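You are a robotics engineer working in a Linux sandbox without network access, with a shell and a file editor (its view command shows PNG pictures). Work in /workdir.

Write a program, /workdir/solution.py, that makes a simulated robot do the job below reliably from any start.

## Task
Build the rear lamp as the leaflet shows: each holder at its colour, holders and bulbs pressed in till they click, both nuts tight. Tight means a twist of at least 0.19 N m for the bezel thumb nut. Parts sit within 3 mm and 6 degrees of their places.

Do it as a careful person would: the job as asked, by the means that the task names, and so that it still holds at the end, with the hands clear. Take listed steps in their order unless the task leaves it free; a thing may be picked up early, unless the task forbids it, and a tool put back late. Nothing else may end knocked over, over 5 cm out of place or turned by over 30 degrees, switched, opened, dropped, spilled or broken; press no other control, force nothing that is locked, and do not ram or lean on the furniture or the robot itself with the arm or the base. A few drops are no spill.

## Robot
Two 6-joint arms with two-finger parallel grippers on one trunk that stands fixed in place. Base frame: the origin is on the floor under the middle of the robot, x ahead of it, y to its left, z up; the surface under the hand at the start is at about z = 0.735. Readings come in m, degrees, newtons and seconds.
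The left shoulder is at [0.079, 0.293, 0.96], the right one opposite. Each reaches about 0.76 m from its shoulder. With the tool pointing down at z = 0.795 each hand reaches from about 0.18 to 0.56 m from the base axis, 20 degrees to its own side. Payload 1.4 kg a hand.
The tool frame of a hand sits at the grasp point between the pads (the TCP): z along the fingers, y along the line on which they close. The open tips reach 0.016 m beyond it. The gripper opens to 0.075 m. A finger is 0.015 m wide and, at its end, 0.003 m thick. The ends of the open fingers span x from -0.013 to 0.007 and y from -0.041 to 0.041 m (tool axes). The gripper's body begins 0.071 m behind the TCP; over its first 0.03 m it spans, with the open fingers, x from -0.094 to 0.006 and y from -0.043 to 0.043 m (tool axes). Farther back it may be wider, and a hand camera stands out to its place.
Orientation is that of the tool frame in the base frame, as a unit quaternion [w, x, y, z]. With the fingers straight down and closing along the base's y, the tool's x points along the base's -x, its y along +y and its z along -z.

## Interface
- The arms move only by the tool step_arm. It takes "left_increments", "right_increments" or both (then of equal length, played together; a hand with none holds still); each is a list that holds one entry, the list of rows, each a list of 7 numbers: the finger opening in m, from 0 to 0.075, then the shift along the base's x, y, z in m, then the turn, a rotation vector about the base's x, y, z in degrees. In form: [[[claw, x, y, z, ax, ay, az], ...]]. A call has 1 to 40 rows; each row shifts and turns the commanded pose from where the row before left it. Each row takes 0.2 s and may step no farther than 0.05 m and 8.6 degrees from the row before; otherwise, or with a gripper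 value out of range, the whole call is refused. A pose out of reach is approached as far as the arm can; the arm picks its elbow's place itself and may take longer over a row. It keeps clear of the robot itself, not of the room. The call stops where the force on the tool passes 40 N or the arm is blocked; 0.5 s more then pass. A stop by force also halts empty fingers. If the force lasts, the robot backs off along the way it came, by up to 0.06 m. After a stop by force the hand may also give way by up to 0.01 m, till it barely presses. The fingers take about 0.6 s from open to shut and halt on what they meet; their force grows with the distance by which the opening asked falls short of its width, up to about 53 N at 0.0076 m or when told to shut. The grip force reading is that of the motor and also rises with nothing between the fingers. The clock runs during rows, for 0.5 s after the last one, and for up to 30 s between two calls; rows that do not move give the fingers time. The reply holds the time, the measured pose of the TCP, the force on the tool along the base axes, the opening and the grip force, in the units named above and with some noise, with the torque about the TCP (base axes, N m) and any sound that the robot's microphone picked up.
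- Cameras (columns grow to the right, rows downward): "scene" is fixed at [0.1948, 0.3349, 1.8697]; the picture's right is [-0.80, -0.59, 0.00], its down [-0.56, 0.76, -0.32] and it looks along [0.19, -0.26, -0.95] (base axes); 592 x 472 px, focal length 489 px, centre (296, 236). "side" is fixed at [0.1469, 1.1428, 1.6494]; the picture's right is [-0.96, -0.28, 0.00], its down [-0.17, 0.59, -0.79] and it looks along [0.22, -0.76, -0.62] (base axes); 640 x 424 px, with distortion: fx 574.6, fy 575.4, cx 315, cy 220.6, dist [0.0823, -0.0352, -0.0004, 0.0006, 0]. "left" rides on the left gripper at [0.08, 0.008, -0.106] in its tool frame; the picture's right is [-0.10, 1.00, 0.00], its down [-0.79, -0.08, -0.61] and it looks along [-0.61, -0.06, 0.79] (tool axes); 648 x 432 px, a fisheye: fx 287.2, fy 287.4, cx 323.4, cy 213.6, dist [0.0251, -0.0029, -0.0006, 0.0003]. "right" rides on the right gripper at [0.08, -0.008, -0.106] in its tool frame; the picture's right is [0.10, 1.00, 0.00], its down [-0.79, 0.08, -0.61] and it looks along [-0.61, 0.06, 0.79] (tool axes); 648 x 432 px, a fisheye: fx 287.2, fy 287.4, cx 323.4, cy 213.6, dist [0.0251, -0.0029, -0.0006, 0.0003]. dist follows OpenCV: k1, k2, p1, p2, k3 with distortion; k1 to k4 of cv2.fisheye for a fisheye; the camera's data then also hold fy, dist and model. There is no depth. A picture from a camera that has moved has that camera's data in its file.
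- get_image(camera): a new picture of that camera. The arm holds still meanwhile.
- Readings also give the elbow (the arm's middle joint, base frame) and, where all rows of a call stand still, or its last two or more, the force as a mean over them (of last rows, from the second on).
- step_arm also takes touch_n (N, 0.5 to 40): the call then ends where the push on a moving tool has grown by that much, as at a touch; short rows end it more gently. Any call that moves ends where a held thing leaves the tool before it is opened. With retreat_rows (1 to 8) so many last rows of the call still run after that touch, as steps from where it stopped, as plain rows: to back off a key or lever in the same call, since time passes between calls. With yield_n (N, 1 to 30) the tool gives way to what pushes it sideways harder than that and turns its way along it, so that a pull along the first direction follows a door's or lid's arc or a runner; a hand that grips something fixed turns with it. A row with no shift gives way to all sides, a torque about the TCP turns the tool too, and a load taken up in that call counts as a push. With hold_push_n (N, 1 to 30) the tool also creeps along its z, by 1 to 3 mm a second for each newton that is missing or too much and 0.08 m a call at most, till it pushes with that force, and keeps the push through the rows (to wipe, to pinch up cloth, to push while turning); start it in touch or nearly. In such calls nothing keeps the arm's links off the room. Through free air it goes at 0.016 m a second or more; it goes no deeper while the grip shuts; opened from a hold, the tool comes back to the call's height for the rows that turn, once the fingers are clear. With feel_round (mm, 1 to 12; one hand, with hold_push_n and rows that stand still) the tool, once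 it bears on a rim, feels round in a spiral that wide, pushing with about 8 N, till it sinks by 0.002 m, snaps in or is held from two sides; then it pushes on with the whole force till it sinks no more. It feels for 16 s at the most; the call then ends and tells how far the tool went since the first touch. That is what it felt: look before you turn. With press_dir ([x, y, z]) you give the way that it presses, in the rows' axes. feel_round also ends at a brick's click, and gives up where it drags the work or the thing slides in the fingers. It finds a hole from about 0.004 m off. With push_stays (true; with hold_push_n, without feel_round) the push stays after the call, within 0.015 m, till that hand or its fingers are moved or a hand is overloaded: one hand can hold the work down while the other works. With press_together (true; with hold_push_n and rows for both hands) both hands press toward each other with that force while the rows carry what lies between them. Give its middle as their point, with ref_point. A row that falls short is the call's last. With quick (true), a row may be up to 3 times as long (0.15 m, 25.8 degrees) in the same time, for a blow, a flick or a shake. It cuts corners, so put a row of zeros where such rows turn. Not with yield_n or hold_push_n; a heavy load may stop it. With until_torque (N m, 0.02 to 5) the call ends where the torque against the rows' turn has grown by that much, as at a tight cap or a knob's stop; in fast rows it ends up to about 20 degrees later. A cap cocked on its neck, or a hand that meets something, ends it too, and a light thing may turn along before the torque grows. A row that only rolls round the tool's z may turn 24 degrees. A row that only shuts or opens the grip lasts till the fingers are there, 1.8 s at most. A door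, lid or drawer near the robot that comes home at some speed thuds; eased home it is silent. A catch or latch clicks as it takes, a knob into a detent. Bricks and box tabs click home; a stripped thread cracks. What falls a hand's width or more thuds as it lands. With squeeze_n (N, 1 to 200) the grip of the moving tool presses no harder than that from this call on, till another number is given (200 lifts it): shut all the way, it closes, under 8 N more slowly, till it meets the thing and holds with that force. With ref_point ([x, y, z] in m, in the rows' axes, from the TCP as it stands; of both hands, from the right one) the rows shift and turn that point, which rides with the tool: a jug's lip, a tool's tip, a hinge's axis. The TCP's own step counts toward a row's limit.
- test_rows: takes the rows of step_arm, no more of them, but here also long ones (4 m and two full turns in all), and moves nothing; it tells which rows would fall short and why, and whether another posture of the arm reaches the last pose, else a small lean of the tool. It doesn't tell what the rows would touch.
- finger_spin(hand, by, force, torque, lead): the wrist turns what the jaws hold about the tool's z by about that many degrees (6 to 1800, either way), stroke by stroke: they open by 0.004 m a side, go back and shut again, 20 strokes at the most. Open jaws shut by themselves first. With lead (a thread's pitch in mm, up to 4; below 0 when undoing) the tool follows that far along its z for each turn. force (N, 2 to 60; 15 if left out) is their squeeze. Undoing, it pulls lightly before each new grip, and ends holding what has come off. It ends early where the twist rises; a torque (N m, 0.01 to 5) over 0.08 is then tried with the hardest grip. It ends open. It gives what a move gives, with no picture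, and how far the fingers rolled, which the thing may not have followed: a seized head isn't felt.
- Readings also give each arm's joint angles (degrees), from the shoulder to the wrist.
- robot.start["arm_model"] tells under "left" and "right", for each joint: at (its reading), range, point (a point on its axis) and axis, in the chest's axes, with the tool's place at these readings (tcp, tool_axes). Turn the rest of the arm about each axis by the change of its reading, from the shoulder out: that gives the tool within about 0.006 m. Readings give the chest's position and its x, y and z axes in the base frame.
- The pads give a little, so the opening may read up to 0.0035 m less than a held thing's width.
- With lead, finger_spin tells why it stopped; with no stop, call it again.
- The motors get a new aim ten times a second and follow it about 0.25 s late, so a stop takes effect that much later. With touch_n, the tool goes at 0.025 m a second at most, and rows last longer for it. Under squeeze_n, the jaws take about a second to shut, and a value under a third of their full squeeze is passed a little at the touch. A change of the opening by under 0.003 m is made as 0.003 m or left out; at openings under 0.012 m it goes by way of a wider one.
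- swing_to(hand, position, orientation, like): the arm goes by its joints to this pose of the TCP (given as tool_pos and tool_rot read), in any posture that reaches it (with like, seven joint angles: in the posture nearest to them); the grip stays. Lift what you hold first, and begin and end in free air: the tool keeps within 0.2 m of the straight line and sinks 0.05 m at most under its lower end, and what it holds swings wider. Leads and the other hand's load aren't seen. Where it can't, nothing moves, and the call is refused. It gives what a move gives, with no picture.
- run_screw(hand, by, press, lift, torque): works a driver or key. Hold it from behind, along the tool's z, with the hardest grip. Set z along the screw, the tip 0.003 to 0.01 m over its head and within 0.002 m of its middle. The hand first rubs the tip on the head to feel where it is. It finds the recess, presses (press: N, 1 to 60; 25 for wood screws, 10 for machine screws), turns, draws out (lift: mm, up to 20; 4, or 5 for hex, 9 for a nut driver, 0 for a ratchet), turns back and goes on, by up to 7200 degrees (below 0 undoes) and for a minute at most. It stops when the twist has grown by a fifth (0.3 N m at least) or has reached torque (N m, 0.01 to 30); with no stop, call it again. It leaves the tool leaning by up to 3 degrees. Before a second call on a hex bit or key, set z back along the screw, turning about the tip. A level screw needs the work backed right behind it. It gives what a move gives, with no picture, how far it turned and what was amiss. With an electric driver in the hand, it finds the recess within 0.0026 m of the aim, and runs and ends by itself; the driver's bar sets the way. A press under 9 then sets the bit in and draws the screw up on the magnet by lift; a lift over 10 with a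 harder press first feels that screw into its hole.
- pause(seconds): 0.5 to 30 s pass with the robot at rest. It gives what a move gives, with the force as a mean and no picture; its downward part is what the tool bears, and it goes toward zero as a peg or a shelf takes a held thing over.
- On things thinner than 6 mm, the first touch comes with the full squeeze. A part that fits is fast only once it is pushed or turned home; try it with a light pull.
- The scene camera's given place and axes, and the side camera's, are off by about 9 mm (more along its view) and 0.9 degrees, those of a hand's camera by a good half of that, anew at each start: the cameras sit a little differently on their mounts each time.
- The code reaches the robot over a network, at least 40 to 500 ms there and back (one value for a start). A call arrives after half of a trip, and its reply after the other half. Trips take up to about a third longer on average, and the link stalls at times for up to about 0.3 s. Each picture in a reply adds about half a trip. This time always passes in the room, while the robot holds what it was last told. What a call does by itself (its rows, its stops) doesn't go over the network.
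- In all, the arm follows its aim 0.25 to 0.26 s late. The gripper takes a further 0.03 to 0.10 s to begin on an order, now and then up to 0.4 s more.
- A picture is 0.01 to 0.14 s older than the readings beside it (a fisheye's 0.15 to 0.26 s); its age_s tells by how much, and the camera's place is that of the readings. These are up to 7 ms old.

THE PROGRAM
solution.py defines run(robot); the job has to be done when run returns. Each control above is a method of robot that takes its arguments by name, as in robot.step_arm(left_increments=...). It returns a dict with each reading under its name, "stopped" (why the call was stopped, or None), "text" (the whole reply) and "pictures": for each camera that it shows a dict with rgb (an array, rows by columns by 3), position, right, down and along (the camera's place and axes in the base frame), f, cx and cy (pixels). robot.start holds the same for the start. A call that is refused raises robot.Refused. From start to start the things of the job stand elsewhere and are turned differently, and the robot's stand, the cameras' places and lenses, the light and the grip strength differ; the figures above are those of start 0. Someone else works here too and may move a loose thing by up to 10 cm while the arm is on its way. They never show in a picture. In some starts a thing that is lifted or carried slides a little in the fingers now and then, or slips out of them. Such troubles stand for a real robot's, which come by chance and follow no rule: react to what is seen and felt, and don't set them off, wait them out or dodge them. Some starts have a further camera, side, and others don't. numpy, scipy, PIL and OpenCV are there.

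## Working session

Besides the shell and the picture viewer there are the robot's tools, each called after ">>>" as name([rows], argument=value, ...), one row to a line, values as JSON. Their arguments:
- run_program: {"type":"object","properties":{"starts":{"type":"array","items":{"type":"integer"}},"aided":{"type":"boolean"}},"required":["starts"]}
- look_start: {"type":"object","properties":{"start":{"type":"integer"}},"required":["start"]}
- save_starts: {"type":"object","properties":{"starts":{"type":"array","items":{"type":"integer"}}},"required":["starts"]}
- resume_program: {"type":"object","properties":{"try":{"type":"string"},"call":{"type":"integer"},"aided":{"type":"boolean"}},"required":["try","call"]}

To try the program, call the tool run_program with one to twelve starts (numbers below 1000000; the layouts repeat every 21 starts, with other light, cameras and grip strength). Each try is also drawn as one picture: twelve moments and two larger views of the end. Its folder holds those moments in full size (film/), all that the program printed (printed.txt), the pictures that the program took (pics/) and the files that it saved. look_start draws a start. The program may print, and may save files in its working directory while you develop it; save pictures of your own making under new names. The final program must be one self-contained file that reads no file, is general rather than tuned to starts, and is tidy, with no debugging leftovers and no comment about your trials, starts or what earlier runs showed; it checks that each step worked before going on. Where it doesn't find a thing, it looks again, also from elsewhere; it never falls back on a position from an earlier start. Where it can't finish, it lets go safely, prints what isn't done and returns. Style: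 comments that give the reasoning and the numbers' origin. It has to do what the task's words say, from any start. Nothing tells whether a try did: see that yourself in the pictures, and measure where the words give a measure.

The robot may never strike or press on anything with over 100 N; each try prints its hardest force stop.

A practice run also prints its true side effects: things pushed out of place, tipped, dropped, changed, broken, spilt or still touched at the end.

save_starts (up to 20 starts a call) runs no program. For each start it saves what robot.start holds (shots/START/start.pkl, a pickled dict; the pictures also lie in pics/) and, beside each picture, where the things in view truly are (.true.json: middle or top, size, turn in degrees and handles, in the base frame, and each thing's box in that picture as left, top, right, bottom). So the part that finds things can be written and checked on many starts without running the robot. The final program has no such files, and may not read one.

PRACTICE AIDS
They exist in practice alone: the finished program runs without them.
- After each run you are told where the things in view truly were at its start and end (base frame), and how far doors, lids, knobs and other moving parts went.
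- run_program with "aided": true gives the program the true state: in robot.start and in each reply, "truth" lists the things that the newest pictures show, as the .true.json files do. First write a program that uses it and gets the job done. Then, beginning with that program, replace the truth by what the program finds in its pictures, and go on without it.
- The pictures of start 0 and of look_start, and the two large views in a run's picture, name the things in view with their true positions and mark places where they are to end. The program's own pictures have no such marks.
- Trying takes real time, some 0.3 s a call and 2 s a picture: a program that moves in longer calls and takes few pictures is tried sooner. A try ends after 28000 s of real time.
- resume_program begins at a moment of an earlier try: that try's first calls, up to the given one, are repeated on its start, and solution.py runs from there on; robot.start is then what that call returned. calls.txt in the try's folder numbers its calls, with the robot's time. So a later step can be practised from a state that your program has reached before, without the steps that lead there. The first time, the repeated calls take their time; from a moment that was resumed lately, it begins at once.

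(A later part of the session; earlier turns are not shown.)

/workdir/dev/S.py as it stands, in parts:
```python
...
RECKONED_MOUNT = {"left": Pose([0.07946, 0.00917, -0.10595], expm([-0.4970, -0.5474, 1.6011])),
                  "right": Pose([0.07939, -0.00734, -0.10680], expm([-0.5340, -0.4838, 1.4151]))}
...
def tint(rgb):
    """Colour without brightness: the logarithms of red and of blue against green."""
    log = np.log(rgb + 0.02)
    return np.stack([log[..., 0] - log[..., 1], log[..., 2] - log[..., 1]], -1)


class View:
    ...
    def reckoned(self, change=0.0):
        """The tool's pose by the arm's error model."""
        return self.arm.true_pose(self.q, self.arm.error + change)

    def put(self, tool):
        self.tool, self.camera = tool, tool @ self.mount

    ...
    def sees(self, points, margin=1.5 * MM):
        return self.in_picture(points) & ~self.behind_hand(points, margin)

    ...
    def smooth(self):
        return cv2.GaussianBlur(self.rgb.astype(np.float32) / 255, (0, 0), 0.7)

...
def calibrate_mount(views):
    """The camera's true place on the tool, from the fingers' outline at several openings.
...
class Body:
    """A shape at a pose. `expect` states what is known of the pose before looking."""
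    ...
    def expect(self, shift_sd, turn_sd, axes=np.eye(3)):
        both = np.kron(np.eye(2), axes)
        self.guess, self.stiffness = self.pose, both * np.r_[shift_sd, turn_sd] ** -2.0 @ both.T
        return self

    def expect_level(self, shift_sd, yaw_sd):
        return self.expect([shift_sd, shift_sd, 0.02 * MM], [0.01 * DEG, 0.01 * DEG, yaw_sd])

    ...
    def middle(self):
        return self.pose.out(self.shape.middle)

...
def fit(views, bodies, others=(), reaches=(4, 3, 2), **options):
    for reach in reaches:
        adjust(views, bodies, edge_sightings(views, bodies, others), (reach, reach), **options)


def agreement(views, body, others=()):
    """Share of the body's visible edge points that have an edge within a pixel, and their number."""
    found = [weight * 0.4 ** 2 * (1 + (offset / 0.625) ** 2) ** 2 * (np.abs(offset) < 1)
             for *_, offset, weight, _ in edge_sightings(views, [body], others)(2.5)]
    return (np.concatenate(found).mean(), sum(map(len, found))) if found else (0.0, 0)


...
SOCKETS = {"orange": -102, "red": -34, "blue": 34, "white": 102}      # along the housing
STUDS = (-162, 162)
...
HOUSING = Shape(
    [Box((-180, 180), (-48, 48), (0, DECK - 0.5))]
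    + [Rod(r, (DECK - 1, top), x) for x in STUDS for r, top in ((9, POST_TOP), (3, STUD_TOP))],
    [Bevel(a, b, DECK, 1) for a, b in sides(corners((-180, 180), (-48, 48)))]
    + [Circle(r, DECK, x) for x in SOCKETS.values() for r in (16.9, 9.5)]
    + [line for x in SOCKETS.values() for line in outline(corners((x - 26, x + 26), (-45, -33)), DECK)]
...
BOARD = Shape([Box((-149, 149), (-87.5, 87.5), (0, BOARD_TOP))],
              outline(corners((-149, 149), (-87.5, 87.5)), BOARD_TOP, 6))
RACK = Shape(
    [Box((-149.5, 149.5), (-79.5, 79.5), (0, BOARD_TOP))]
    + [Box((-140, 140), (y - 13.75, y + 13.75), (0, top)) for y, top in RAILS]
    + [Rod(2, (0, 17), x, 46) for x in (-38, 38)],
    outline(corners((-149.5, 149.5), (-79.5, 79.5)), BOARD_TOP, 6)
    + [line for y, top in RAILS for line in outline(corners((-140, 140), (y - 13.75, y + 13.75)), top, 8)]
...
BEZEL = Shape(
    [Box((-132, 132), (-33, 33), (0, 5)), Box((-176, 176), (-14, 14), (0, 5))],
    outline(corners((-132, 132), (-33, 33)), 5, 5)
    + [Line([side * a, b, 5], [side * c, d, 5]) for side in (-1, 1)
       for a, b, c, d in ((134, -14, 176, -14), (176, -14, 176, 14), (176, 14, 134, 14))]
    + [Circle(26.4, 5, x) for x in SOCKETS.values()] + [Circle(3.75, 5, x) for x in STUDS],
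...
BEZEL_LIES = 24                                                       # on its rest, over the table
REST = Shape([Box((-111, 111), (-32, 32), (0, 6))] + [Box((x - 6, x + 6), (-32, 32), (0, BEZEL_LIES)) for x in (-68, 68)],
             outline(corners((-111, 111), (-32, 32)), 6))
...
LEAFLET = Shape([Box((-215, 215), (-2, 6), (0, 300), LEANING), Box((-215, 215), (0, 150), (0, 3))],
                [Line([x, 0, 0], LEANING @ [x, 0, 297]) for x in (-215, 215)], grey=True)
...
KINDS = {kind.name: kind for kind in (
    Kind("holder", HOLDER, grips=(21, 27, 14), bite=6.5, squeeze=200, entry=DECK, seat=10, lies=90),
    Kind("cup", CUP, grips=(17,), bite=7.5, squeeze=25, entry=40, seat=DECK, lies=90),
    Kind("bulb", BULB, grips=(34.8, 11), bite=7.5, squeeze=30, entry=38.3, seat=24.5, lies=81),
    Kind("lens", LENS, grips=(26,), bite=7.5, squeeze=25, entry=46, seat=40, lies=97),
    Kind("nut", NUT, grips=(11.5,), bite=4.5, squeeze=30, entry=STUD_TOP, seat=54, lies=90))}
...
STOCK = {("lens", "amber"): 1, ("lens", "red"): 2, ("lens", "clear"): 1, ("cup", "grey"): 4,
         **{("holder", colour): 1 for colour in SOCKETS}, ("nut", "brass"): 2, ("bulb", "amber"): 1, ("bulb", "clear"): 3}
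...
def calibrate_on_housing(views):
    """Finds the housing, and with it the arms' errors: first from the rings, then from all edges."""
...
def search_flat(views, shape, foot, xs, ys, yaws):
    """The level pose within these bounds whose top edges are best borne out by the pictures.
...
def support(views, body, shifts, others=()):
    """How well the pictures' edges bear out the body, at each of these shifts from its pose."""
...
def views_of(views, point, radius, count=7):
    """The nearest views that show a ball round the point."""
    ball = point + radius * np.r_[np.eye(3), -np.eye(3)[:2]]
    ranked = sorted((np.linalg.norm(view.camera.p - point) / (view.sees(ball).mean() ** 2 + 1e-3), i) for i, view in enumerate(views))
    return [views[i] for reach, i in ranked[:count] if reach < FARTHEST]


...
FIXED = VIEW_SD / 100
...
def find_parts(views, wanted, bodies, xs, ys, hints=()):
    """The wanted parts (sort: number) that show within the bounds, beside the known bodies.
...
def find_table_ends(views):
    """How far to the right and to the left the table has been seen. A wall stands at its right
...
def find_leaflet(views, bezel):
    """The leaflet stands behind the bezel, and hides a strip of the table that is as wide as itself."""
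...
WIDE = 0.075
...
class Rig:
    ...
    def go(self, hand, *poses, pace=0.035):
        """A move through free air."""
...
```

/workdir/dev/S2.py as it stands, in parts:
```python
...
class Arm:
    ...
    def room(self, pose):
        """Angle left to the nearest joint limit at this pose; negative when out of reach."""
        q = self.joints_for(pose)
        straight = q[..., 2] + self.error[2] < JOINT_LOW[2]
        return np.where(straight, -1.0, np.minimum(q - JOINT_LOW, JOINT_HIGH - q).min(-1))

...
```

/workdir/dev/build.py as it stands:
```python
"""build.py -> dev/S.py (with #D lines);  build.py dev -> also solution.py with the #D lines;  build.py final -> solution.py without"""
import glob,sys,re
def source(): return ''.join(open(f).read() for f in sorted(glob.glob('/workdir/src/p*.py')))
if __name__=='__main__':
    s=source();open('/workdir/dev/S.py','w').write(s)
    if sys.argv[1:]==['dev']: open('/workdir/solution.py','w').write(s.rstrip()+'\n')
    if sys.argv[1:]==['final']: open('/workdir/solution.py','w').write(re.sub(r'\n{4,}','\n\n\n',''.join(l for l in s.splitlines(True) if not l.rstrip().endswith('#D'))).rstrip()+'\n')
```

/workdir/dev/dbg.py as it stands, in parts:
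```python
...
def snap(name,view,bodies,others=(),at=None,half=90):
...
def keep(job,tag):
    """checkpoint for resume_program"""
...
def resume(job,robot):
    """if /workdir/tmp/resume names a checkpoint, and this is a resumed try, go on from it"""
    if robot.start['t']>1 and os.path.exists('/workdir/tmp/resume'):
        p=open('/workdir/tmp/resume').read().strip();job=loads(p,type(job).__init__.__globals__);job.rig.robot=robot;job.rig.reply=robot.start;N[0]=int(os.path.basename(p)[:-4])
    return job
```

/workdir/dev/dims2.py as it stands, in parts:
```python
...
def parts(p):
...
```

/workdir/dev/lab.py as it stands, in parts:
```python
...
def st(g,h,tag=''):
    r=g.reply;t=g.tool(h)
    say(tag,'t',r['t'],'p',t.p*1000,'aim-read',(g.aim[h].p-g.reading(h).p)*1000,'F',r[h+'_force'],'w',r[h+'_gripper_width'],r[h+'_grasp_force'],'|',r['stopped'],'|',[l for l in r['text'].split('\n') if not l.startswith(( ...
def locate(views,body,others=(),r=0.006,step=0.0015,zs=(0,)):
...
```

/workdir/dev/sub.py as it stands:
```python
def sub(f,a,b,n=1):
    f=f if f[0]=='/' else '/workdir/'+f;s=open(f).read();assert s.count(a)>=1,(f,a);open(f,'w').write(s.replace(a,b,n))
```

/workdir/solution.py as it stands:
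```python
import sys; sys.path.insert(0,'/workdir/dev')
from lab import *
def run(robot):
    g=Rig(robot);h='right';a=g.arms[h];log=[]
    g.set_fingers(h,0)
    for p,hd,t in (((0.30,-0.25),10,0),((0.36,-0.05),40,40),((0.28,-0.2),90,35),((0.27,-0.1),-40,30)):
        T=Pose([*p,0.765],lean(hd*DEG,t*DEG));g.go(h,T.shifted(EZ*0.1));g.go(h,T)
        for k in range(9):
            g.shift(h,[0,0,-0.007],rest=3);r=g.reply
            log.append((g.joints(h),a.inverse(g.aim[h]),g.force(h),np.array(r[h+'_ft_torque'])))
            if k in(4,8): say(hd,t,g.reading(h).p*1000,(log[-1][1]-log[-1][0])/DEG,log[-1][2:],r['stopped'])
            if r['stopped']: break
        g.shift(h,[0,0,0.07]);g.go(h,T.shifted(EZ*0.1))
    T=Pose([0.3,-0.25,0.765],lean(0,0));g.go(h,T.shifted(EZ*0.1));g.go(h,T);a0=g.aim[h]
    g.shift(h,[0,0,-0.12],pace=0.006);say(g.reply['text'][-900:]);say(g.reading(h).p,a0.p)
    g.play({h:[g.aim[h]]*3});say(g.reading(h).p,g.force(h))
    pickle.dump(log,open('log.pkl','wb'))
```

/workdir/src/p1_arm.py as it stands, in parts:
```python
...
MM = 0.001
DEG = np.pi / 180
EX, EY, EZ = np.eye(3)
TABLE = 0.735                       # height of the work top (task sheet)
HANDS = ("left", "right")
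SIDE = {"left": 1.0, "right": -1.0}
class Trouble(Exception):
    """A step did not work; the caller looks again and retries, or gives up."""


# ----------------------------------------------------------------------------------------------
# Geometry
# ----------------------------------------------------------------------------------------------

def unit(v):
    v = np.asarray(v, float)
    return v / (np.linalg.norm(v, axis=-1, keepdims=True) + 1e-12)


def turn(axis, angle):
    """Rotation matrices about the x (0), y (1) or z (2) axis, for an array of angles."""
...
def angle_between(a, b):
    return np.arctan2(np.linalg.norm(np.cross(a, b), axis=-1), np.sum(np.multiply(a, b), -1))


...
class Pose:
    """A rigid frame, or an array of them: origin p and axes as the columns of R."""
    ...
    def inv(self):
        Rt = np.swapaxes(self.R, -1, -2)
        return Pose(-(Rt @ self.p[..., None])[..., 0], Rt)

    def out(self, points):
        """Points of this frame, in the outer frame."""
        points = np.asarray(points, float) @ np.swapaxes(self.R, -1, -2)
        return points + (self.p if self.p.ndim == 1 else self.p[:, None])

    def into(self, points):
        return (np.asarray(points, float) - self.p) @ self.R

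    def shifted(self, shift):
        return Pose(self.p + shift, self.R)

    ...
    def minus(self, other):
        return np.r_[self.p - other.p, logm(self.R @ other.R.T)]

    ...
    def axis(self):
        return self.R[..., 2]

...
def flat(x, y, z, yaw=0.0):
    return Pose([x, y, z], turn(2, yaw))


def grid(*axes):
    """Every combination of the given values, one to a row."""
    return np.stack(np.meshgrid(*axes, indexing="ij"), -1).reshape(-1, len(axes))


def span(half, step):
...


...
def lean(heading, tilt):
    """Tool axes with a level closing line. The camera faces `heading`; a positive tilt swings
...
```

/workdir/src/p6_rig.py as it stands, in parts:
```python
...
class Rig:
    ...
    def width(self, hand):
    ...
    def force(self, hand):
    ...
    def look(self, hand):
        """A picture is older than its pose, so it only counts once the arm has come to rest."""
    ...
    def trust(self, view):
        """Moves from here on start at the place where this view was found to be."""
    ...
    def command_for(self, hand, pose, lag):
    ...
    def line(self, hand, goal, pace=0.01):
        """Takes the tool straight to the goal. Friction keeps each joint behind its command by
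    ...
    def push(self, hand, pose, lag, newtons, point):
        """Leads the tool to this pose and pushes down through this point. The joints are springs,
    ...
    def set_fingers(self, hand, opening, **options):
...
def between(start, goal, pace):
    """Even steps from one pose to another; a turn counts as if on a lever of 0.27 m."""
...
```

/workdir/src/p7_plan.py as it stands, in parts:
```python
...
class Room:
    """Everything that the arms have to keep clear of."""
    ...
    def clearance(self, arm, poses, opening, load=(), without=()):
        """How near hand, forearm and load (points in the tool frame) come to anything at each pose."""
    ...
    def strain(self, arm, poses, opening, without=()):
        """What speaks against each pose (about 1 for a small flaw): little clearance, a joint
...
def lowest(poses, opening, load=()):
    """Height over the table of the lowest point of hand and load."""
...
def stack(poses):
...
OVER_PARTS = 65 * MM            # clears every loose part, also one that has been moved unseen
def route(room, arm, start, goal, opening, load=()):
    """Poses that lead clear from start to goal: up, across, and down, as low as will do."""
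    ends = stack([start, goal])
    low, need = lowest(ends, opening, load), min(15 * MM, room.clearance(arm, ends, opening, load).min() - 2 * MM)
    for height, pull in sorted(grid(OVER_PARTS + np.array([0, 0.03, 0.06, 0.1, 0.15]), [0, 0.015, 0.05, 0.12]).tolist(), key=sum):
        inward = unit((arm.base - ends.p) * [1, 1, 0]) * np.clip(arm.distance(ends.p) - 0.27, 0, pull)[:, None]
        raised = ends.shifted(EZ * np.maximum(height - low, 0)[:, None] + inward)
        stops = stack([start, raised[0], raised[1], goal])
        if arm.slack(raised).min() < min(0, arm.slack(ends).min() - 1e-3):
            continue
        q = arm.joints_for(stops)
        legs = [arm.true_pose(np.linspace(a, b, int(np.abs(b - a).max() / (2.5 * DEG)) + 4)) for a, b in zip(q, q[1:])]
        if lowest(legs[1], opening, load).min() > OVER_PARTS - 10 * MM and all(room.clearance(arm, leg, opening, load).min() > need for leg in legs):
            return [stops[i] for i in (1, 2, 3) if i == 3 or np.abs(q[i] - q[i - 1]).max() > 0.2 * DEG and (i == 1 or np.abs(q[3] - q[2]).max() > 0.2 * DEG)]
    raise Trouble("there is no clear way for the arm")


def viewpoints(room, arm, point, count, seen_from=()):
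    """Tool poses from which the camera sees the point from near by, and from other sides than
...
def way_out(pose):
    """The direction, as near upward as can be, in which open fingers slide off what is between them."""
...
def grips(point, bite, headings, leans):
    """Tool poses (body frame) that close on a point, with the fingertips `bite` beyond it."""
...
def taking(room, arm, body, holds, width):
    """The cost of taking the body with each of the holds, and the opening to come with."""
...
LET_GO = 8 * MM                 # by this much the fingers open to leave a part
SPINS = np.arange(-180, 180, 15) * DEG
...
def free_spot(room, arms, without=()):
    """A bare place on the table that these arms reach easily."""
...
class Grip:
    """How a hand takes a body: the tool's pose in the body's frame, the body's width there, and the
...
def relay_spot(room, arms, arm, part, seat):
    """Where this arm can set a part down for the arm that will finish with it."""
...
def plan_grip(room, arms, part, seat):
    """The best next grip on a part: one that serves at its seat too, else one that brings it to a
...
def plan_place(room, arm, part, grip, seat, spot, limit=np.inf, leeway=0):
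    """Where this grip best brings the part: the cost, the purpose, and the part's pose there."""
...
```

```bash
cd /workdir/dev && python3 - <<'EOF'
from sub import sub
sub('src/p1_arm.py','''    """A step did not work; the caller looks again and retries, or gives up."""
''','''    """A step did not work; the caller looks again and retries, or gives up."""


class NoWay(Trouble):
    """No clear way was found for a move, so nothing has moved."""


class Missing(Trouble):
    """A thing was not found anywhere on the table."""
''')
sub('src/p7_plan.py','raise Trouble("there is no clear way','raise NoWay("there is no clear way')
EOF
cat > ../src/p8_eyes.py <<'EOF'
# ----------------------------------------------------------------------------------------------
# The work place: getting about in it, and keeping track of what is where
# ----------------------------------------------------------------------------------------------

OTHER = {"left": "right", "right": "left"}
PARK = {hand: Pose([0.30, 0.35 * SIDE[hand], 0.95], lean(0, 0)) for hand in HANDS}

# First views of the left hand (mirrored for the right): bearing from the shoulder, distance, height,
# heading against that bearing, tilt. They see the middle of the table while every joint takes
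# several angles, and stay over it, clear of whatever stands at its ends and its back.
FIRST_VIEWS = ((-30, 0.42, 0.87, 90, -30), (-45, 0.40, 0.87, 75, 30), (-40, 0.42, 0.87, 45, 30), (-50, 0.52, 0.90, 45, 20),
               (-35, 0.38, 0.87, 30, 30), (-30, 0.54, 0.87, 30, 20), (-25, 0.50, 0.87, 0, 10), (-5, 0.38, 0.87, 30, -10),
               (0, 0.46, 0.87, -30, 10), (5, 0.48, 0.87, -90, 0))
ACROSS = -np.pi / 2 + span(20 * DEG, 0.7 * DEG)       # long things lie roughly along the table
DEPTHS = (0.22, 0.80)                                 # the part of the table's depth that the arms reach


class Bench:
    def __init__(self, robot):
        self.rig, self.room = Rig(robot), Room()
        self.arms = self.rig.arms
        self.parked, self.housing, self.bezel = set(), None, None
        self.fitted = {}                 # body in the lamp -> its pose in the housing's frame

    def park(self, hand):
        if hand not in self.parked:
            self.travel(hand, PARK[hand], alone=False)
            self.parked.add(hand)

    def travel(self, hand, goal, load=(), alone=True):
        """Takes a hand to a pose by a clear way, with the other one out of the way."""
        if alone:
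            self.park(OTHER[hand])
        self.parked.discard(hand)
        opening = self.rig.width(hand) if len(load) else max(self.rig.opening[hand], self.rig.width(hand))
        self.rig.go(hand, *route(self.room, self.arms[hand], self.rig.tool(hand), goal, opening, load))

    def first_views(self, hand):
        """Calibrates a hand's camera on its fingers, over bare table, and takes the first views."""
        rig, arm, side = self.rig, self.arms[hand], SIDE[hand]
        place = np.array([0.27, side * 0.1, 0.86])
        rig.go(hand, Pose(place, lean(arm.bearing(place), -25 * DEG)))
        fingers, views = [], []
        for opening in (0.03, 0.055, WIDE):
            rig.set_fingers(hand, opening)
            fingers.append(rig.look(hand))
        arm.table_tint = np.median(tint(fingers[-1].smooth())[60:200, 200:450].reshape(-1, 2), 0)
        rig.mount[hand], share = calibrate_mount(fingers)
        log(hand, "mount", share, rig.mount[hand].minus(RECKONED_MOUNT[hand]) / s6)   #D
        for bearing, distance, z, heading, tilt in FIRST_VIEWS:
            place = np.r_[(arm.base + distance * turn(2, side * bearing * DEG)[:, 0])[:2], z]
            rig.go(hand, Pose(place, lean(side * (bearing + heading) * DEG, tilt * DEG)))
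            views.append(rig.look(hand))
        rig.go(hand, PARK[hand])
        return views

    def survey(self):
        """Finds the furniture, calibrates the arms on it, and then finds the parts."""
        for hand in HANDS:
            self.rig.go(hand, PARK[hand])
        views = [view for hand in HANDS for view in self.first_views(hand)]
        self.parked, arms = set(HANDS), list(self.arms.values())
        self.housing = calibrate_on_housing(views)
        for view in views:
            view.put(view.reckoned())
        self.bezel = search_flat(views, BEZEL, TABLE + BEZEL_LIES * MM, (0.5, 0.72), (-0.2, 0.2), ACROSS)
        furniture = [self.housing, self.bezel, search_flat(views, BOARD, TABLE, (0.4, 0.62), (0.2, 0.55), ACROSS),
                     search_flat(views, RACK, TABLE, (0.4, 0.62), (-0.55, -0.2), np.r_[ACROSS, ACROSS + np.pi])]
        fit(views, furniture, arms=arms, reaches=(3, 3, 2))
        rest = Body(REST, flat(*self.bezel.pose.p[:2], TABLE, self.bezel.pose.yaw))
        self.room.bodies, self.room.ends = furniture + [find_leaflet(views, self.bezel), rest], find_table_ends(views)
        log("ends", self.room.ends, [(b.pose.p * 1000, round(b.pose.yaw / DEG)) for b in self.room.bodies])   #D
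        self.cover(views, (0.36, 0.69), self.room.ends + [0.09, -0.09])
        fit(views, furniture, arms=arms, reaches=(3, 2))
        log("survey", len(views), np.std([v.tool.minus(v.reckoned()) for v in views], 0) / s6, [float(round(agreement(views[::2], b)[0], 2)) for b in furniture])   #D
        self.take_stock(views, DEPTHS, self.room.ends + [0.02, -0.02])

    def cover(self, views, xs, ys, count=3):
        """Adds views until each place within the bounds shows in several from near by."""
        spaced = lambda ends: np.linspace(*ends, int(np.ceil(np.ptp(ends) / 0.115)) + 1)
        leaflet = next(body for body in self.room.bodies if body.shape is LEAFLET)
        for point in grid(spaced(ys), spaced(xs), [TABLE + 0.02])[:, [1, 0, 2]]:
            along, behind, _ = leaflet.pose.into(point)
            if behind < -0.02 or abs(along) > 0.23:
                self.look_round(views, point, count)
        return views

    def look_round(self, views, point, count):
        arm, ball = self.arms["left" if point[1] > 0 else "right"], point + 0.03 * np.r_[np.eye(3)[:2], -np.eye(3)[:2]]
        eyes = [view.camera.p for view in views if np.linalg.norm(view.camera.p - point) < 0.27 and view.sees(ball).all()]
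        for pose in viewpoints(self.room, arm, point, count - len(eyes), eyes) if len(eyes) < count else ():
            try:
                self.rig.opening[arm.hand] = WIDE
                self.travel(arm.hand, pose)
                views.append(self.rig.look(arm.hand))
            except NoWay:
                log("no way to a viewpoint", point)   #D
                continue
        return views

    def loose(self):
        return [body for body in self.room.bodies if isinstance(body, Part) and body not in self.fitted]

    def take_stock(self, views, xs, ys):
        """Replaces what was known of the loose parts within the bounds by what the views show."""
        gone = [part for part in self.loose() if xs[0] < part.middle[0] < xs[1] and ys[0] < part.middle[1] < ys[1]]
        self.room.bodies = self.room.others(*gone)
        wanted = {sort: number - sum(isinstance(body, Part) and body.sort == sort for body in self.room.bodies) for sort, number in STOCK.items()}
        found = find_parts(views, wanted, self.room.bodies, xs, ys, gone)
        self.room.bodies += found
        for p in found: log("  found", p, p.middle * 1000, "tilt", np.arccos(p.pose.axis[2]) / DEG, "merit", p.merit, *[(p.middle - g.middle) * 1000 for g in gone if g.sort == p.sort][:1])   #D
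        return found

    def register(self, views):
        """Lines fresh views up on the furniture near them, which may itself have crept a little."""
        near = [body.expect_level(1 * MM, 0.3 * DEG) for body in self.room.bodies if body.shape in (HOUSING, BOARD, RACK)
                and min(body.distance(view.camera.p) for view in views) < 0.25]
        near = [body for body in near if agreement(views, body, self.room.bodies)[0] > 0.15]
        if near:
            fit(views, near, self.room.bodies, (3, 2))
        self.ride()

    def ride(self):
        for body, place in self.fitted.items():
            body.pose = self.housing.pose @ place

    def search(self, centre, half):
        """Looks afresh at a square of the table."""
        xs = np.clip(centre[0] + np.array([-half, half]), *DEPTHS)
        ys = np.clip(centre[1] + np.array([-half, half]), *(self.room.ends + [0.02, -0.02]))
        views = self.look_round([], centre, 4) if half < 0.06 else self.cover([], xs + [0.04, -0.04], ys + [0.04, -0.04], 4)
        if len(views) < 2:
            raise Trouble("the cameras cannot get a look at the place")
        self.register(views)
        found = self.take_stock(views, xs, ys)
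        for p in found[:1]: [snap(f"insp{i}", v, [p], self.room.bodies, p.middle, 50) for i, v in enumerate(views_of(views, p.middle, 0.01, 2))]   #D
        return found

    def find(self, sort, skip=0):
        """A loose part of this sort, just seen from close by. It is looked for where it last was,
        then round there (someone may have moved it by 0.1 m), then all over the table."""
        last = self.housing.pose.p
        for half in (0.14, 1.0, None):
            known = sorted((part for part in self.loose() if part.sort == sort), key=lambda part: np.linalg.norm(part.middle - last))
            if known:
                last = known[skip % len(known)].middle
                found = [part for part in self.search(last, 0.045) if part.sort == sort]
                if found:
                    return min(found, key=lambda part: np.linalg.norm(part.middle - last))
            if half:
                self.search(last, half)
        raise Missing(f"no {sort[1]} {sort[0]} is to be found")

    def sight(self, hand, bodies, view=None, hidden_by=()):
        """Finds from one picture where the tool is against these bodies, and how well the first shows."""
        view, others = view or self.rig.look(hand), [*self.room.bodies, *hidden_by]
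        view.put(self.rig.tool(hand))
        before = self.rig.tool(hand).inv() @ bodies[0].pose   #D
        shifts = grid(span(5 * MM, 1 * MM), span(5 * MM, 1 * MM), [0])
        score = sum(support([view], body, shifts, others) for body in bodies) - 0.003 * np.linalg.norm(shifts, axis=1) / MM
        view.put(view.tool.shifted(-shifts[score.argmax()]))
        fit([view], bodies, others, (3, 2))
        self.rig.trust(view)
        self.ride()
        share, count = agreement([view], bodies[0], others)
        log("sight", share, count, "drift", self.rig.drift[hand] / s6, "moved in tool", (view.tool.inv() @ bodies[0].pose).minus(before) / s6)   #D
        snap("sight", view, [*bodies, *hidden_by], others, view.tool.out([0, 0, 0.035]), 110)   #D
        return share


EOF
cat > ../src/p9_job.py <<'EOF'
# ----------------------------------------------------------------------------------------------
# The job
# ----------------------------------------------------------------------------------------------

SHOWS = 0.3                     # least share of a body's edges that a picture has to bear out
STEPS = ([(("holder", colour), x) for colour, x in SOCKETS.items()]             # in the leaflet's order
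         + [(("cup", "grey"), x) for x in SOCKETS.values()]
         + [(("bulb", colour), x) for colour, x in zip(("amber", "clear", "clear", "clear"), SOCKETS.values())]
         + [(("lens", colour), x) for colour, x in zip(("amber", "red", "red", "clear"), SOCKETS.values())]
         + [(("bezel", "grey"), 0)] + [(("nut", "brass"), x) for x in STUDS])
GOES_ON = {"cup": "holder", "bulb": "holder", "lens": "cup"}


class Load:
    """A body in a hand: its pose in the tool's frame as it was taken, and as it was last seen."""

    def __init__(self, body, grip, taken):
        self.body, self.grip, self.taken, self.held = body, grip, taken, taken

    @property
    def skin(self):
        return self.held.out(self.body.skin)

    def tool_for(self, place):
        return place @ self.held.inv()

    def follow(self, view):
        """Finds the body between the fingers. The pads hold it on their middle plane, in which it
        may slide and turn. One camera hardly sees a slide along its line of sight, so there it is
        taken to have gone the way its weight pulls."""
        body, tool, down = self.body, view.tool, -view.tool.R[2] * [1, 0, 1]
        slides, tries = span(12 * MM, 0.75 * MM)[:, None] * unit(down), []
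        for pitch in span(24 * DEG, 4 * DEG):
            body.pose = tool @ Pose(R=turn(1, pitch)) @ self.held
            score = support([view], body, slides @ tool.R.T) - 0.002 * (np.linalg.norm(slides, axis=1) / MM + abs(pitch) / DEG / 2)
            tries.append((score.max(), Pose(slides[score.argmax()], turn(1, pitch)) @ self.held))
        start = max(tries, key=lambda t: t[0])[1]
        if np.linalg.norm(start.into([0, 0, 0]) - self.held.into([0, 0, 0])) > 2 * MM or angle_between(start.axis, self.held.axis) > 6 * DEG:
            log("SLID", start.minus(self.held) / s6)   #D
            self.taken = start
        body.pose = tool @ self.taken
        body.expect([1.2 * MM, 0.4 * MM, 1.2 * MM], [1.5 * DEG, 3 * DEG, 1.5 * DEG], tool.R).pose = tool @ start
        fit([view], [body], view_sd=FIXED, reaches=(3, 2))
        view.put(tool)
        self.held = tool.inv() @ body.pose
        share = agreement([view], body)[0]
        log("in hand", share, self.held.minus(self.taken) / s6)   #D
        return share


class Job(Bench):
    def __init__(self, robot):
        super().__init__(robot)
        self.loads, self.done = {}, []

    # ---- handling --------------------------------------------------------------------------

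    def lower(self, hand, goal, heights):
        """Comes down in steps, each of which makes up for what the last one missed."""
        for height in heights:
            self.rig.line(hand, goal.shifted(way_out(goal) * height * MM), 8 * MM if height > 10 else 4 * MM)
        log("   lowered", heights[-1], self.rig.tool(hand).minus(goal.shifted(way_out(goal) * heights[-1] * MM)) / s6, "lag", self.rig.lag(hand) / DEG)   #D

    def rise(self, hand, height):
        tool = self.rig.tool(hand)
        self.rig.line(hand, tool.shifted(way_out(tool) * height), 6 * MM)

    def reach_for(self, body, grip, alone=True):
        """Brings the open fingers round a body, looking twice on the way that it is still there."""
        hand, goal = grip.hand, lambda: body.pose @ grip.hold
        self.travel(hand, goal().shifted(way_out(goal()) * 55 * MM), alone=alone)
        self.rig.opening[hand] = grip.opening
        for heights in ((42,), (22,)):
            self.lower(hand, goal(), heights)
            if isinstance(body, Part):
                body.expect([1.5 * MM, 1.5 * MM, 0.3 * MM], [1 * DEG] * 3)
            else:
                body.expect_level(2 * MM, 1 * DEG)
            if self.sight(hand, [body]) < SHOWS:
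                raise Trouble("the thing is no longer where it was")
        self.lower(hand, goal(), (12, 5, 0))

    def shut(self, body, grip, squeeze):
        hand = grip.hand
        self.rig.set_fingers(hand, 0, squeeze_n=squeeze)
        self.rig.set_fingers(hand, 0)
        log("shut", self.rig.width(hand) / MM, "of", grip.width / MM, self.rig.reply[hand + "_grasp_force"], self.rig.tool(hand).minus(body.pose @ grip.hold) / s6)   #D
        self.loads[hand] = Load(body, grip, self.rig.tool(hand).inv() @ body.pose)
        if not self.holds(hand):
            raise Trouble("the fingers did not get a proper hold")
        return self.loads[hand]

    def holds(self, hand):
        """The pads give by up to 3.5 mm (task sheet)."""
        return -5 * MM < self.rig.width(hand) - self.loads[hand].grip.width < 2.5 * MM

    def pick_up(self, body, grip, squeeze):
        self.reach_for(body, grip)
        load = self.shut(body, grip, squeeze)
        load.taken = load.held = load.taken.shifted(EY * (load.taken.out(grip.hold.p) - grip.hold.inv().out(grip.hold.p))[1] * -1)
        self.room.bodies.remove(body)
        self.rise(grip.hand, 45 * MM)
        self.check_load(grip.hand)
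        return load

    def check_load(self, hand):
        view = self.rig.look(hand)
        shown = self.holds(hand) and self.loads[hand].follow(view) > SHOWS
        snap("hand", view, [self.loads[hand].body], (), view.tool.out([0, 0, 0.01]), 90)   #D
        if not shown:
            raise Trouble("the thing has slipped in the fingers")
        return view

    def let_go(self, hand):
        """Opens as far as there is room, and leaves upward."""
        rig, load = self.rig, self.loads.pop(hand)
        tool = rig.tool(hand)
        load.body.pose = tool @ load.held
        openings = np.minimum(load.grip.width + np.array([20 * MM, 14 * MM, LET_GO]), WIDE)
        rig.set_fingers(hand, next((w for w in openings if self.room.clearance(rig.arms[hand], stack([tool]), w, without=[load.body])[0] > 3 * MM), openings[-1]))
        if load.body not in self.room.bodies:
            self.room.bodies.append(load.body)
        self.rise(hand, 40 * MM)

    def set_down(self, hand, place):
        load = self.loads[hand]
        self.travel(hand, load.tool_for(place.shifted(EZ * 35 * MM)), load.skin)
        self.check_load(hand)
        self.lower(hand, load.tool_for(place), (15, 6, -1))
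        self.let_go(hand)

    def recover(self):
        """Frees the hands after a step has gone wrong."""
        for hand in HANDS:
            load = self.loads.get(hand)
            if load and load.body not in self.room.bodies and self.rig.width(hand) > 4 * MM:
                self.rise(hand, 15 * MM)
                self.lay_aside(hand)
            elif load:
                self.let_go(hand)
            elif lowest(stack([self.rig.tool(hand)]), WIDE)[0] < OVER_PARTS:
                self.rise(hand, 30 * MM)

    def lay_aside(self, hand):
        """Sets whatever is in the hand down on bare table, just as it hangs."""
        load, arm, tool = self.loads[hand], self.arms[hand], self.rig.tool(hand)
        spot = free_spot(self.room, [arm])
        turned = Pose(R=turn(2, SPINS) @ tool.R @ load.held.R)
        lows = turned.out(load.body.skin)[..., 2].min(1)
        places = Pose(spot - (turned.R @ load.body.shape.middle) * [1, 1, 0] - EZ * lows[:, None], turned.R)
        places = places.shifted(EZ * max(0, 2 * MM - lowest(places @ load.held.inv(), WIDE).min()))
        goal = load.tool_for(places[self.room.strain(arm, places @ load.held.inv(), load.grip.width).argmin()])
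        self.travel(hand, goal.shifted(EZ * 35 * MM), load.skin)
        self.lower(hand, goal, (15, 6, 1))
        self.let_go(hand)

    # ---- the housing -----------------------------------------------------------------------

    def bring_housing(self):
        """Where it lies, the arms cannot press straight down on the sockets. Both hands carry it
        by its posts to the place between them that each reaches from end to end."""
        rig, housing = self.rig, self.housing
        homes = [flat(x, y, TABLE, np.sign(housing.pose.yaw) * np.pi / 2) for x, y in grid([0.30, 0.29, 0.28, 0.31, 0.27], [0, -0.015, 0.015])]
        free = [min(Body(HOUSING, home).distance(body.pose.out(body.skin)).min() for body in self.room.others(housing, *self.fitted)) for home in homes]
        home = homes[np.argmax(np.minimum(free, 30 * MM))]
        log("home", home.p, np.array(free) / MM)   #D
        posts = []
        for hand in HANDS:
            x = max(STUDS, key=lambda x: SIDE[hand] * housing.pose.out([x * MM, 0, 0])[1])
            holds = grips(np.array([x, 0, 37]) * MM, 9 * MM, span(50 * DEG, 10 * DEG) - housing.pose.yaw, span(40 * DEG, 5 * DEG))
            cost, opening = taking(self.room, self.arms[hand], housing, holds, 18 * MM)
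            k = np.argmin(cost + self.room.strain(self.arms[hand], home @ holds, 30 * MM, [housing]))
            if not np.isfinite(cost[k]):
                raise Trouble("the housing's posts are out of reach")
            posts.append(Grip(hand, holds[k], 18 * MM, opening[k]))
        for grip in posts:
            self.reach_for(housing, grip, alone=grip is posts[0])
        loads, lags = [self.shut(housing, grip, 200) for grip in posts], {hand: rig.lag(hand) for hand in HANDS}
        stops = [housing.pose, housing.pose.shifted(EZ * 35 * MM), home.shifted(EZ * 35 * MM), home.shifted(EZ * 8 * MM), home]
        for start, goal, pace in zip(stops, stops[1:], (6 * MM, 12 * MM, 6 * MM, 2 * MM)):
            rig.run({load.grip.hand: [rig.command_for(load.grip.hand, load.tool_for(pose), lags[load.grip.hand])
                                      for pose in between(start, goal, pace) + [goal]] for load in loads})
            log("carry", [rig.tool(l.grip.hand).minus(l.tool_for(goal))[:3] / MM for l in loads], [rig.width(h) for h in HANDS])   #D
        for hand in HANDS:
            rig.set_fingers(hand, 40 * MM)
        self.loads, housing.pose = {}, home
        for hand in HANDS:
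            self.rise(hand, 65 * MM)
        self.find_housing(0.02)

    def find_housing(self, half):
        old = self.housing.pose
        views = [view for x in (-0.07, 0.07) for view in self.look_round([], old.out([x, 0, 0.03]), 3)]
        self.housing.pose = search_flat(views, HOUSING, TABLE, old.p[0] + np.array([-half, half]), old.p[1] + np.array([-half, half]),
                                        old.yaw + span(4 * half, 0.5 * DEG)).pose
        self.ride()
        fit(views, [self.housing.expect_level(5 * MM, 2 * DEG)], self.room.bodies)
        self.ride()
        log("housing", self.housing.pose.p * 1000, self.housing.pose.yaw / DEG, agreement(views, self.housing, self.room.bodies), np.array([v.tool.minus(v.reckoned()) / s6 for v in views]))   #D

    # ---- round parts -----------------------------------------------------------------------

    def seat(self, kind, x):
        return self.housing.pose @ flat(x * MM, 0, kind.seat)

    def fit_part(self, sort, x, attempt):
        """Takes a part to its seat, by way of the table as often as it has to be gripped anew."""
        kind, arms = KINDS[sort[0]], list(self.arms.values())
        for _ in range(4):
            part = self.find(sort, attempt // 2)
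            grip = plan_grip(self.room, arms, part, self.seat(kind, x))
            load, arm = self.pick_up(part, grip, kind.squeeze), self.arms[grip.hand]
            grip.hold = load.held.inv()
            _, purpose, place = plan_place(self.room, arm, part, grip, self.seat(kind, x), relay_spot(self.room, arms, arm, part, self.seat(kind, x)), leeway=5 * DEG)
            log("purpose", purpose)   #D
            if purpose is None:
                raise Trouble(f"there is no place for the {part} in this grip")
            if purpose in ("home", "loose"):
                return self.assemble(grip.hand, self.housing.pose.inv() @ place, x, purpose == "loose")
            self.set_down(grip.hand, place)
        raise Trouble(f"the {part} does not come to lie so that it can be put in")

    def line_up(self, hand, place, heights):
        """Brings the load down over its place in the housing's frame, looking at both at each height."""
        load = self.loads[hand]
        goal = lambda height: load.tool_for((self.housing.pose @ place).shifted(EZ * height))
        self.travel(hand, goal(heights[0] + 15 * MM), load.skin)
        for height in heights:
            self.lower(hand, goal(height), (0,))
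            view = self.check_load(hand)
            if self.sight(hand, [self.housing.expect_level(1.5 * MM, 0.5 * DEG)], view, [load.body]) < SHOWS:
                raise Trouble("the housing is no longer where it was")
        return goal(0)

    def assemble(self, hand, place, x, loosely):
        load = self.loads[hand]
        part, kind = load.body, load.body.kind
        entry = kind.entry - kind.seat
        goal = self.line_up(hand, place, (entry + 16 * MM, entry + 7 * MM))
        if kind.name == "nut":
            self.screw_on(hand, goal, entry)
        else:
            self.insert(hand, goal, entry, kind.name in ("holder", "bulb") and not loosely, 4 * MM * loosely)
        self.let_go(hand)
        if loosely:
            hand = self.press_again(part, place)
        self.check_seat(hand, part, place)

    def insert(self, hand, goal, entry, clicks, short):
        """Leads the load in from `entry` above its seat, and presses it home."""
        rig, load = self.rig, self.loads[hand]
        high = lambda: (rig.tool(hand).p - goal.p)[2]
        for height in (entry + 4 * MM, entry + 1.5 * MM):
            self.lower(hand, goal.shifted(EZ * height), (0,))
        lag, point, heard = rig.lag(hand), (goal @ load.held).p, rig.clicks
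        for height, newtons in [(entry - 3 * MM, 0), (max(entry - 8 * MM, short), 2), (short, 3)] + [(0, n) for n in (10, 15, 20, 25, 30, 35) if clicks]:
            stopped = rig.push(hand, goal.shifted(EZ * height), lag, newtons, point)
            log("   push", height / MM, newtons, "->", ((rig.tool(hand) @ load.held).minus(goal @ load.held)) / s6, rig.force(hand), stopped or "")   #D
            if stopped or rig.clicks > heard:
                break
            if high() > entry - 2 * MM and (newtons >= 10 if clicks else newtons >= 2):
                break
        went = rig.clicks > heard if clicks else high() < short + 3 * MM
        rig.push(hand, rig.tool(hand), lag, 0, point)
        if not went:
            raise Trouble(f"the {load.body} does not go in")

    def press_again(self, part, place):
        """Takes a bulb that stands loosely in its holder by an upright grip, and presses it home."""
        kind, holds = part.kind, grips(EZ * part.kind.grips[0], part.kind.bite, SPINS, [0])
        part.pose = (self.housing.pose @ place).shifted(EZ * 3 * MM)
        options = [(*taking(self.room, arm, part, holds, kind.width), hand) for hand, arm in self.arms.items()]
        cost, opening, hand = min(options, key=lambda option: option[0].min())
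        grip = Grip(hand, holds[cost.argmin()], kind.width, opening[cost.argmin()], True)
        self.reach_for(part, grip)
        load = self.shut(part, grip, kind.squeeze)
        self.insert(hand, load.tool_for(self.housing.pose @ place), None, True, 0)
        self.let_go(hand)
        return hand

    def check_seat(self, hand, part, place):
        view = self.rig.look(hand)
        self.sight(hand, [self.housing.expect_level(1.5 * MM, 0.5 * DEG)], view)
        part.pose = self.housing.pose @ place
        shifts = span(12 * MM, 0.75 * MM)[:, None] * EZ
        part.pose = part.pose.shifted(shifts[support([view], part, shifts, self.room.bodies).argmax()])
        fit([view], [part.expect([0.7 * MM, 0.7 * MM, 3 * MM], [3 * DEG] * 3)], self.room.bodies, (3, 2), view_sd=FIXED)
        off, share = part.pose.minus(self.housing.pose @ place), agreement([view], part, self.room.bodies)[0]
        log("SEAT", part, off / s6, share)   #D
        snap("seat", view, [part], self.room.bodies, part.middle, 70)   #D
        if share < SHOWS or np.linalg.norm(off[:3]) > 2.5 * MM or np.linalg.norm(off[3:5]) > 5 * DEG:
            raise Trouble(f"the {part} does not sit right")
        self.fitted[part] = place

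    # ---- all of it -------------------------------------------------------------------------

    def persist(self, step, *arguments):
        for attempt in range(6):
            try:
                return step(*arguments, attempt)
            except Missing:
                raise
            except Trouble as trouble:
                log("TROUBLE", trouble)   #D
                last = trouble
                self.recover()
        raise last

    def work(self):
        if not self.room.bodies:   #D
            self.survey()   #D
            dbg.keep(self, "surveyed")   #D
        if self.housing.pose.p[0] > 0.33:
            self.bring_housing()
        for sort, x in STEPS[len(self.done):]:
            dbg.keep(self, f"{len(self.done)} {sort} {x} t={self.rig.reply['t']}")   #D
            if sort[0] == "bezel":
                return
            self.persist(self.fit_part, sort, x)
            self.done.append((sort, x))


def run(robot):
    job = Job(robot)
    job = dbg.resume(job, robot)   #D
    try:
        job.work()
    except Trouble as trouble:
        print("Not done:", trouble)
EOF
python3 build.py dev && python3 -c "import S" && rm -f ../tmp/resume
```

```text
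(no output)
```

>>> run_program(starts=[0])

```text
start 0: the program ran to its end; ended at 1515 s after 853 calls; force stops 0; side effects: none; picture: runs/014_start0/film.png
truly, at the start (base frame, m): rear lamp housing middle [0.45, 0.015, 0.771], turned -90.0 degrees; reflector cup middle [0.471, 0.544, 0.754], turned 21.0 degrees; amber lens middle [0.534, 0.418, 0.763], turned -180.0 degrees; reflector cup middle [0.446, 0.418, 0.757], turned -180.0 degrees; red lens middle [0.691, 0.311, 0.754], turned -146.0 degrees; reflector cup middle [0.446, 0.342, 0.757], turned -180.0 degrees; red lens middle [0.557, 0.512, 0.763], turned 13.0 degrees; reflector cup middle [0.461, 0.243, 0.757], turned 167.0 degrees; clear lens middle [0.566, 0.234, 0.76], turned -2.0 degrees; lamp bezel middle [0.578, -0.002, 0.761], turned -83.0 degrees; orange bulb holder middle [0.418, -0.185, 0.746], turned 106.0 degrees; amber flasher bulb middle [0.485, -0.312, 0.768], turned 0.0 degrees; red bulb holder middle [0.369, -0.411, 0.747], turned 31.0 degrees; clear signal bulb middle [0.522, -0.447, 0.754], turned -36.0 degrees; blue bulb holder middle [0.423, -0.556, 0.747], turned 107.0 degrees; clear signal bulb middle [0.459, -0.383, 0.768], turned 142.0 degrees
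truly, at the end (base frame, m): rear lamp housing middle [0.312, -0.003, 0.771], turned -91.0 degrees; reflector cup middle [0.471, 0.544, 0.754], turned 21.0 degrees; amber lens middle [0.534, 0.418, 0.763], turned -180.0 degrees; reflector cup middle [0.446, 0.418, 0.757], turned -180.0 degrees; red lens middle [0.691, 0.311, 0.754], turned -146.0 degrees; reflector cup middle [0.446, 0.342, 0.757], turned -180.0 degrees; red lens middle [0.557, 0.512, 0.763], turned 13.0 degrees; reflector cup middle [0.461, 0.243, 0.757], turned 167.0 degrees; clear lens middle [0.566, 0.234, 0.76], turned -2.0 degrees; lamp bezel middle [0.578, -0.002, 0.761], turned -83.0 degrees; orange bulb holder middle [0.325, -0.48, 0.747], turned -44.0 degrees; amber flasher bulb middle [0.485, -0.312, 0.768], turned 0.0 degrees; red bulb holder middle [0.369, -0.411, 0.747], turned 31.0 degrees; clear signal bulb middle [0.522, -0.447, 0.754], turned -36.0 degrees; blue bulb holder middle [0.423, -0.556, 0.747], turned 107.0 degrees; clear signal bulb middle [0.459, -0.383, 0.768], turned 142.0 degrees
Not done: the orange holder does not come to lie so that it can be put in
```

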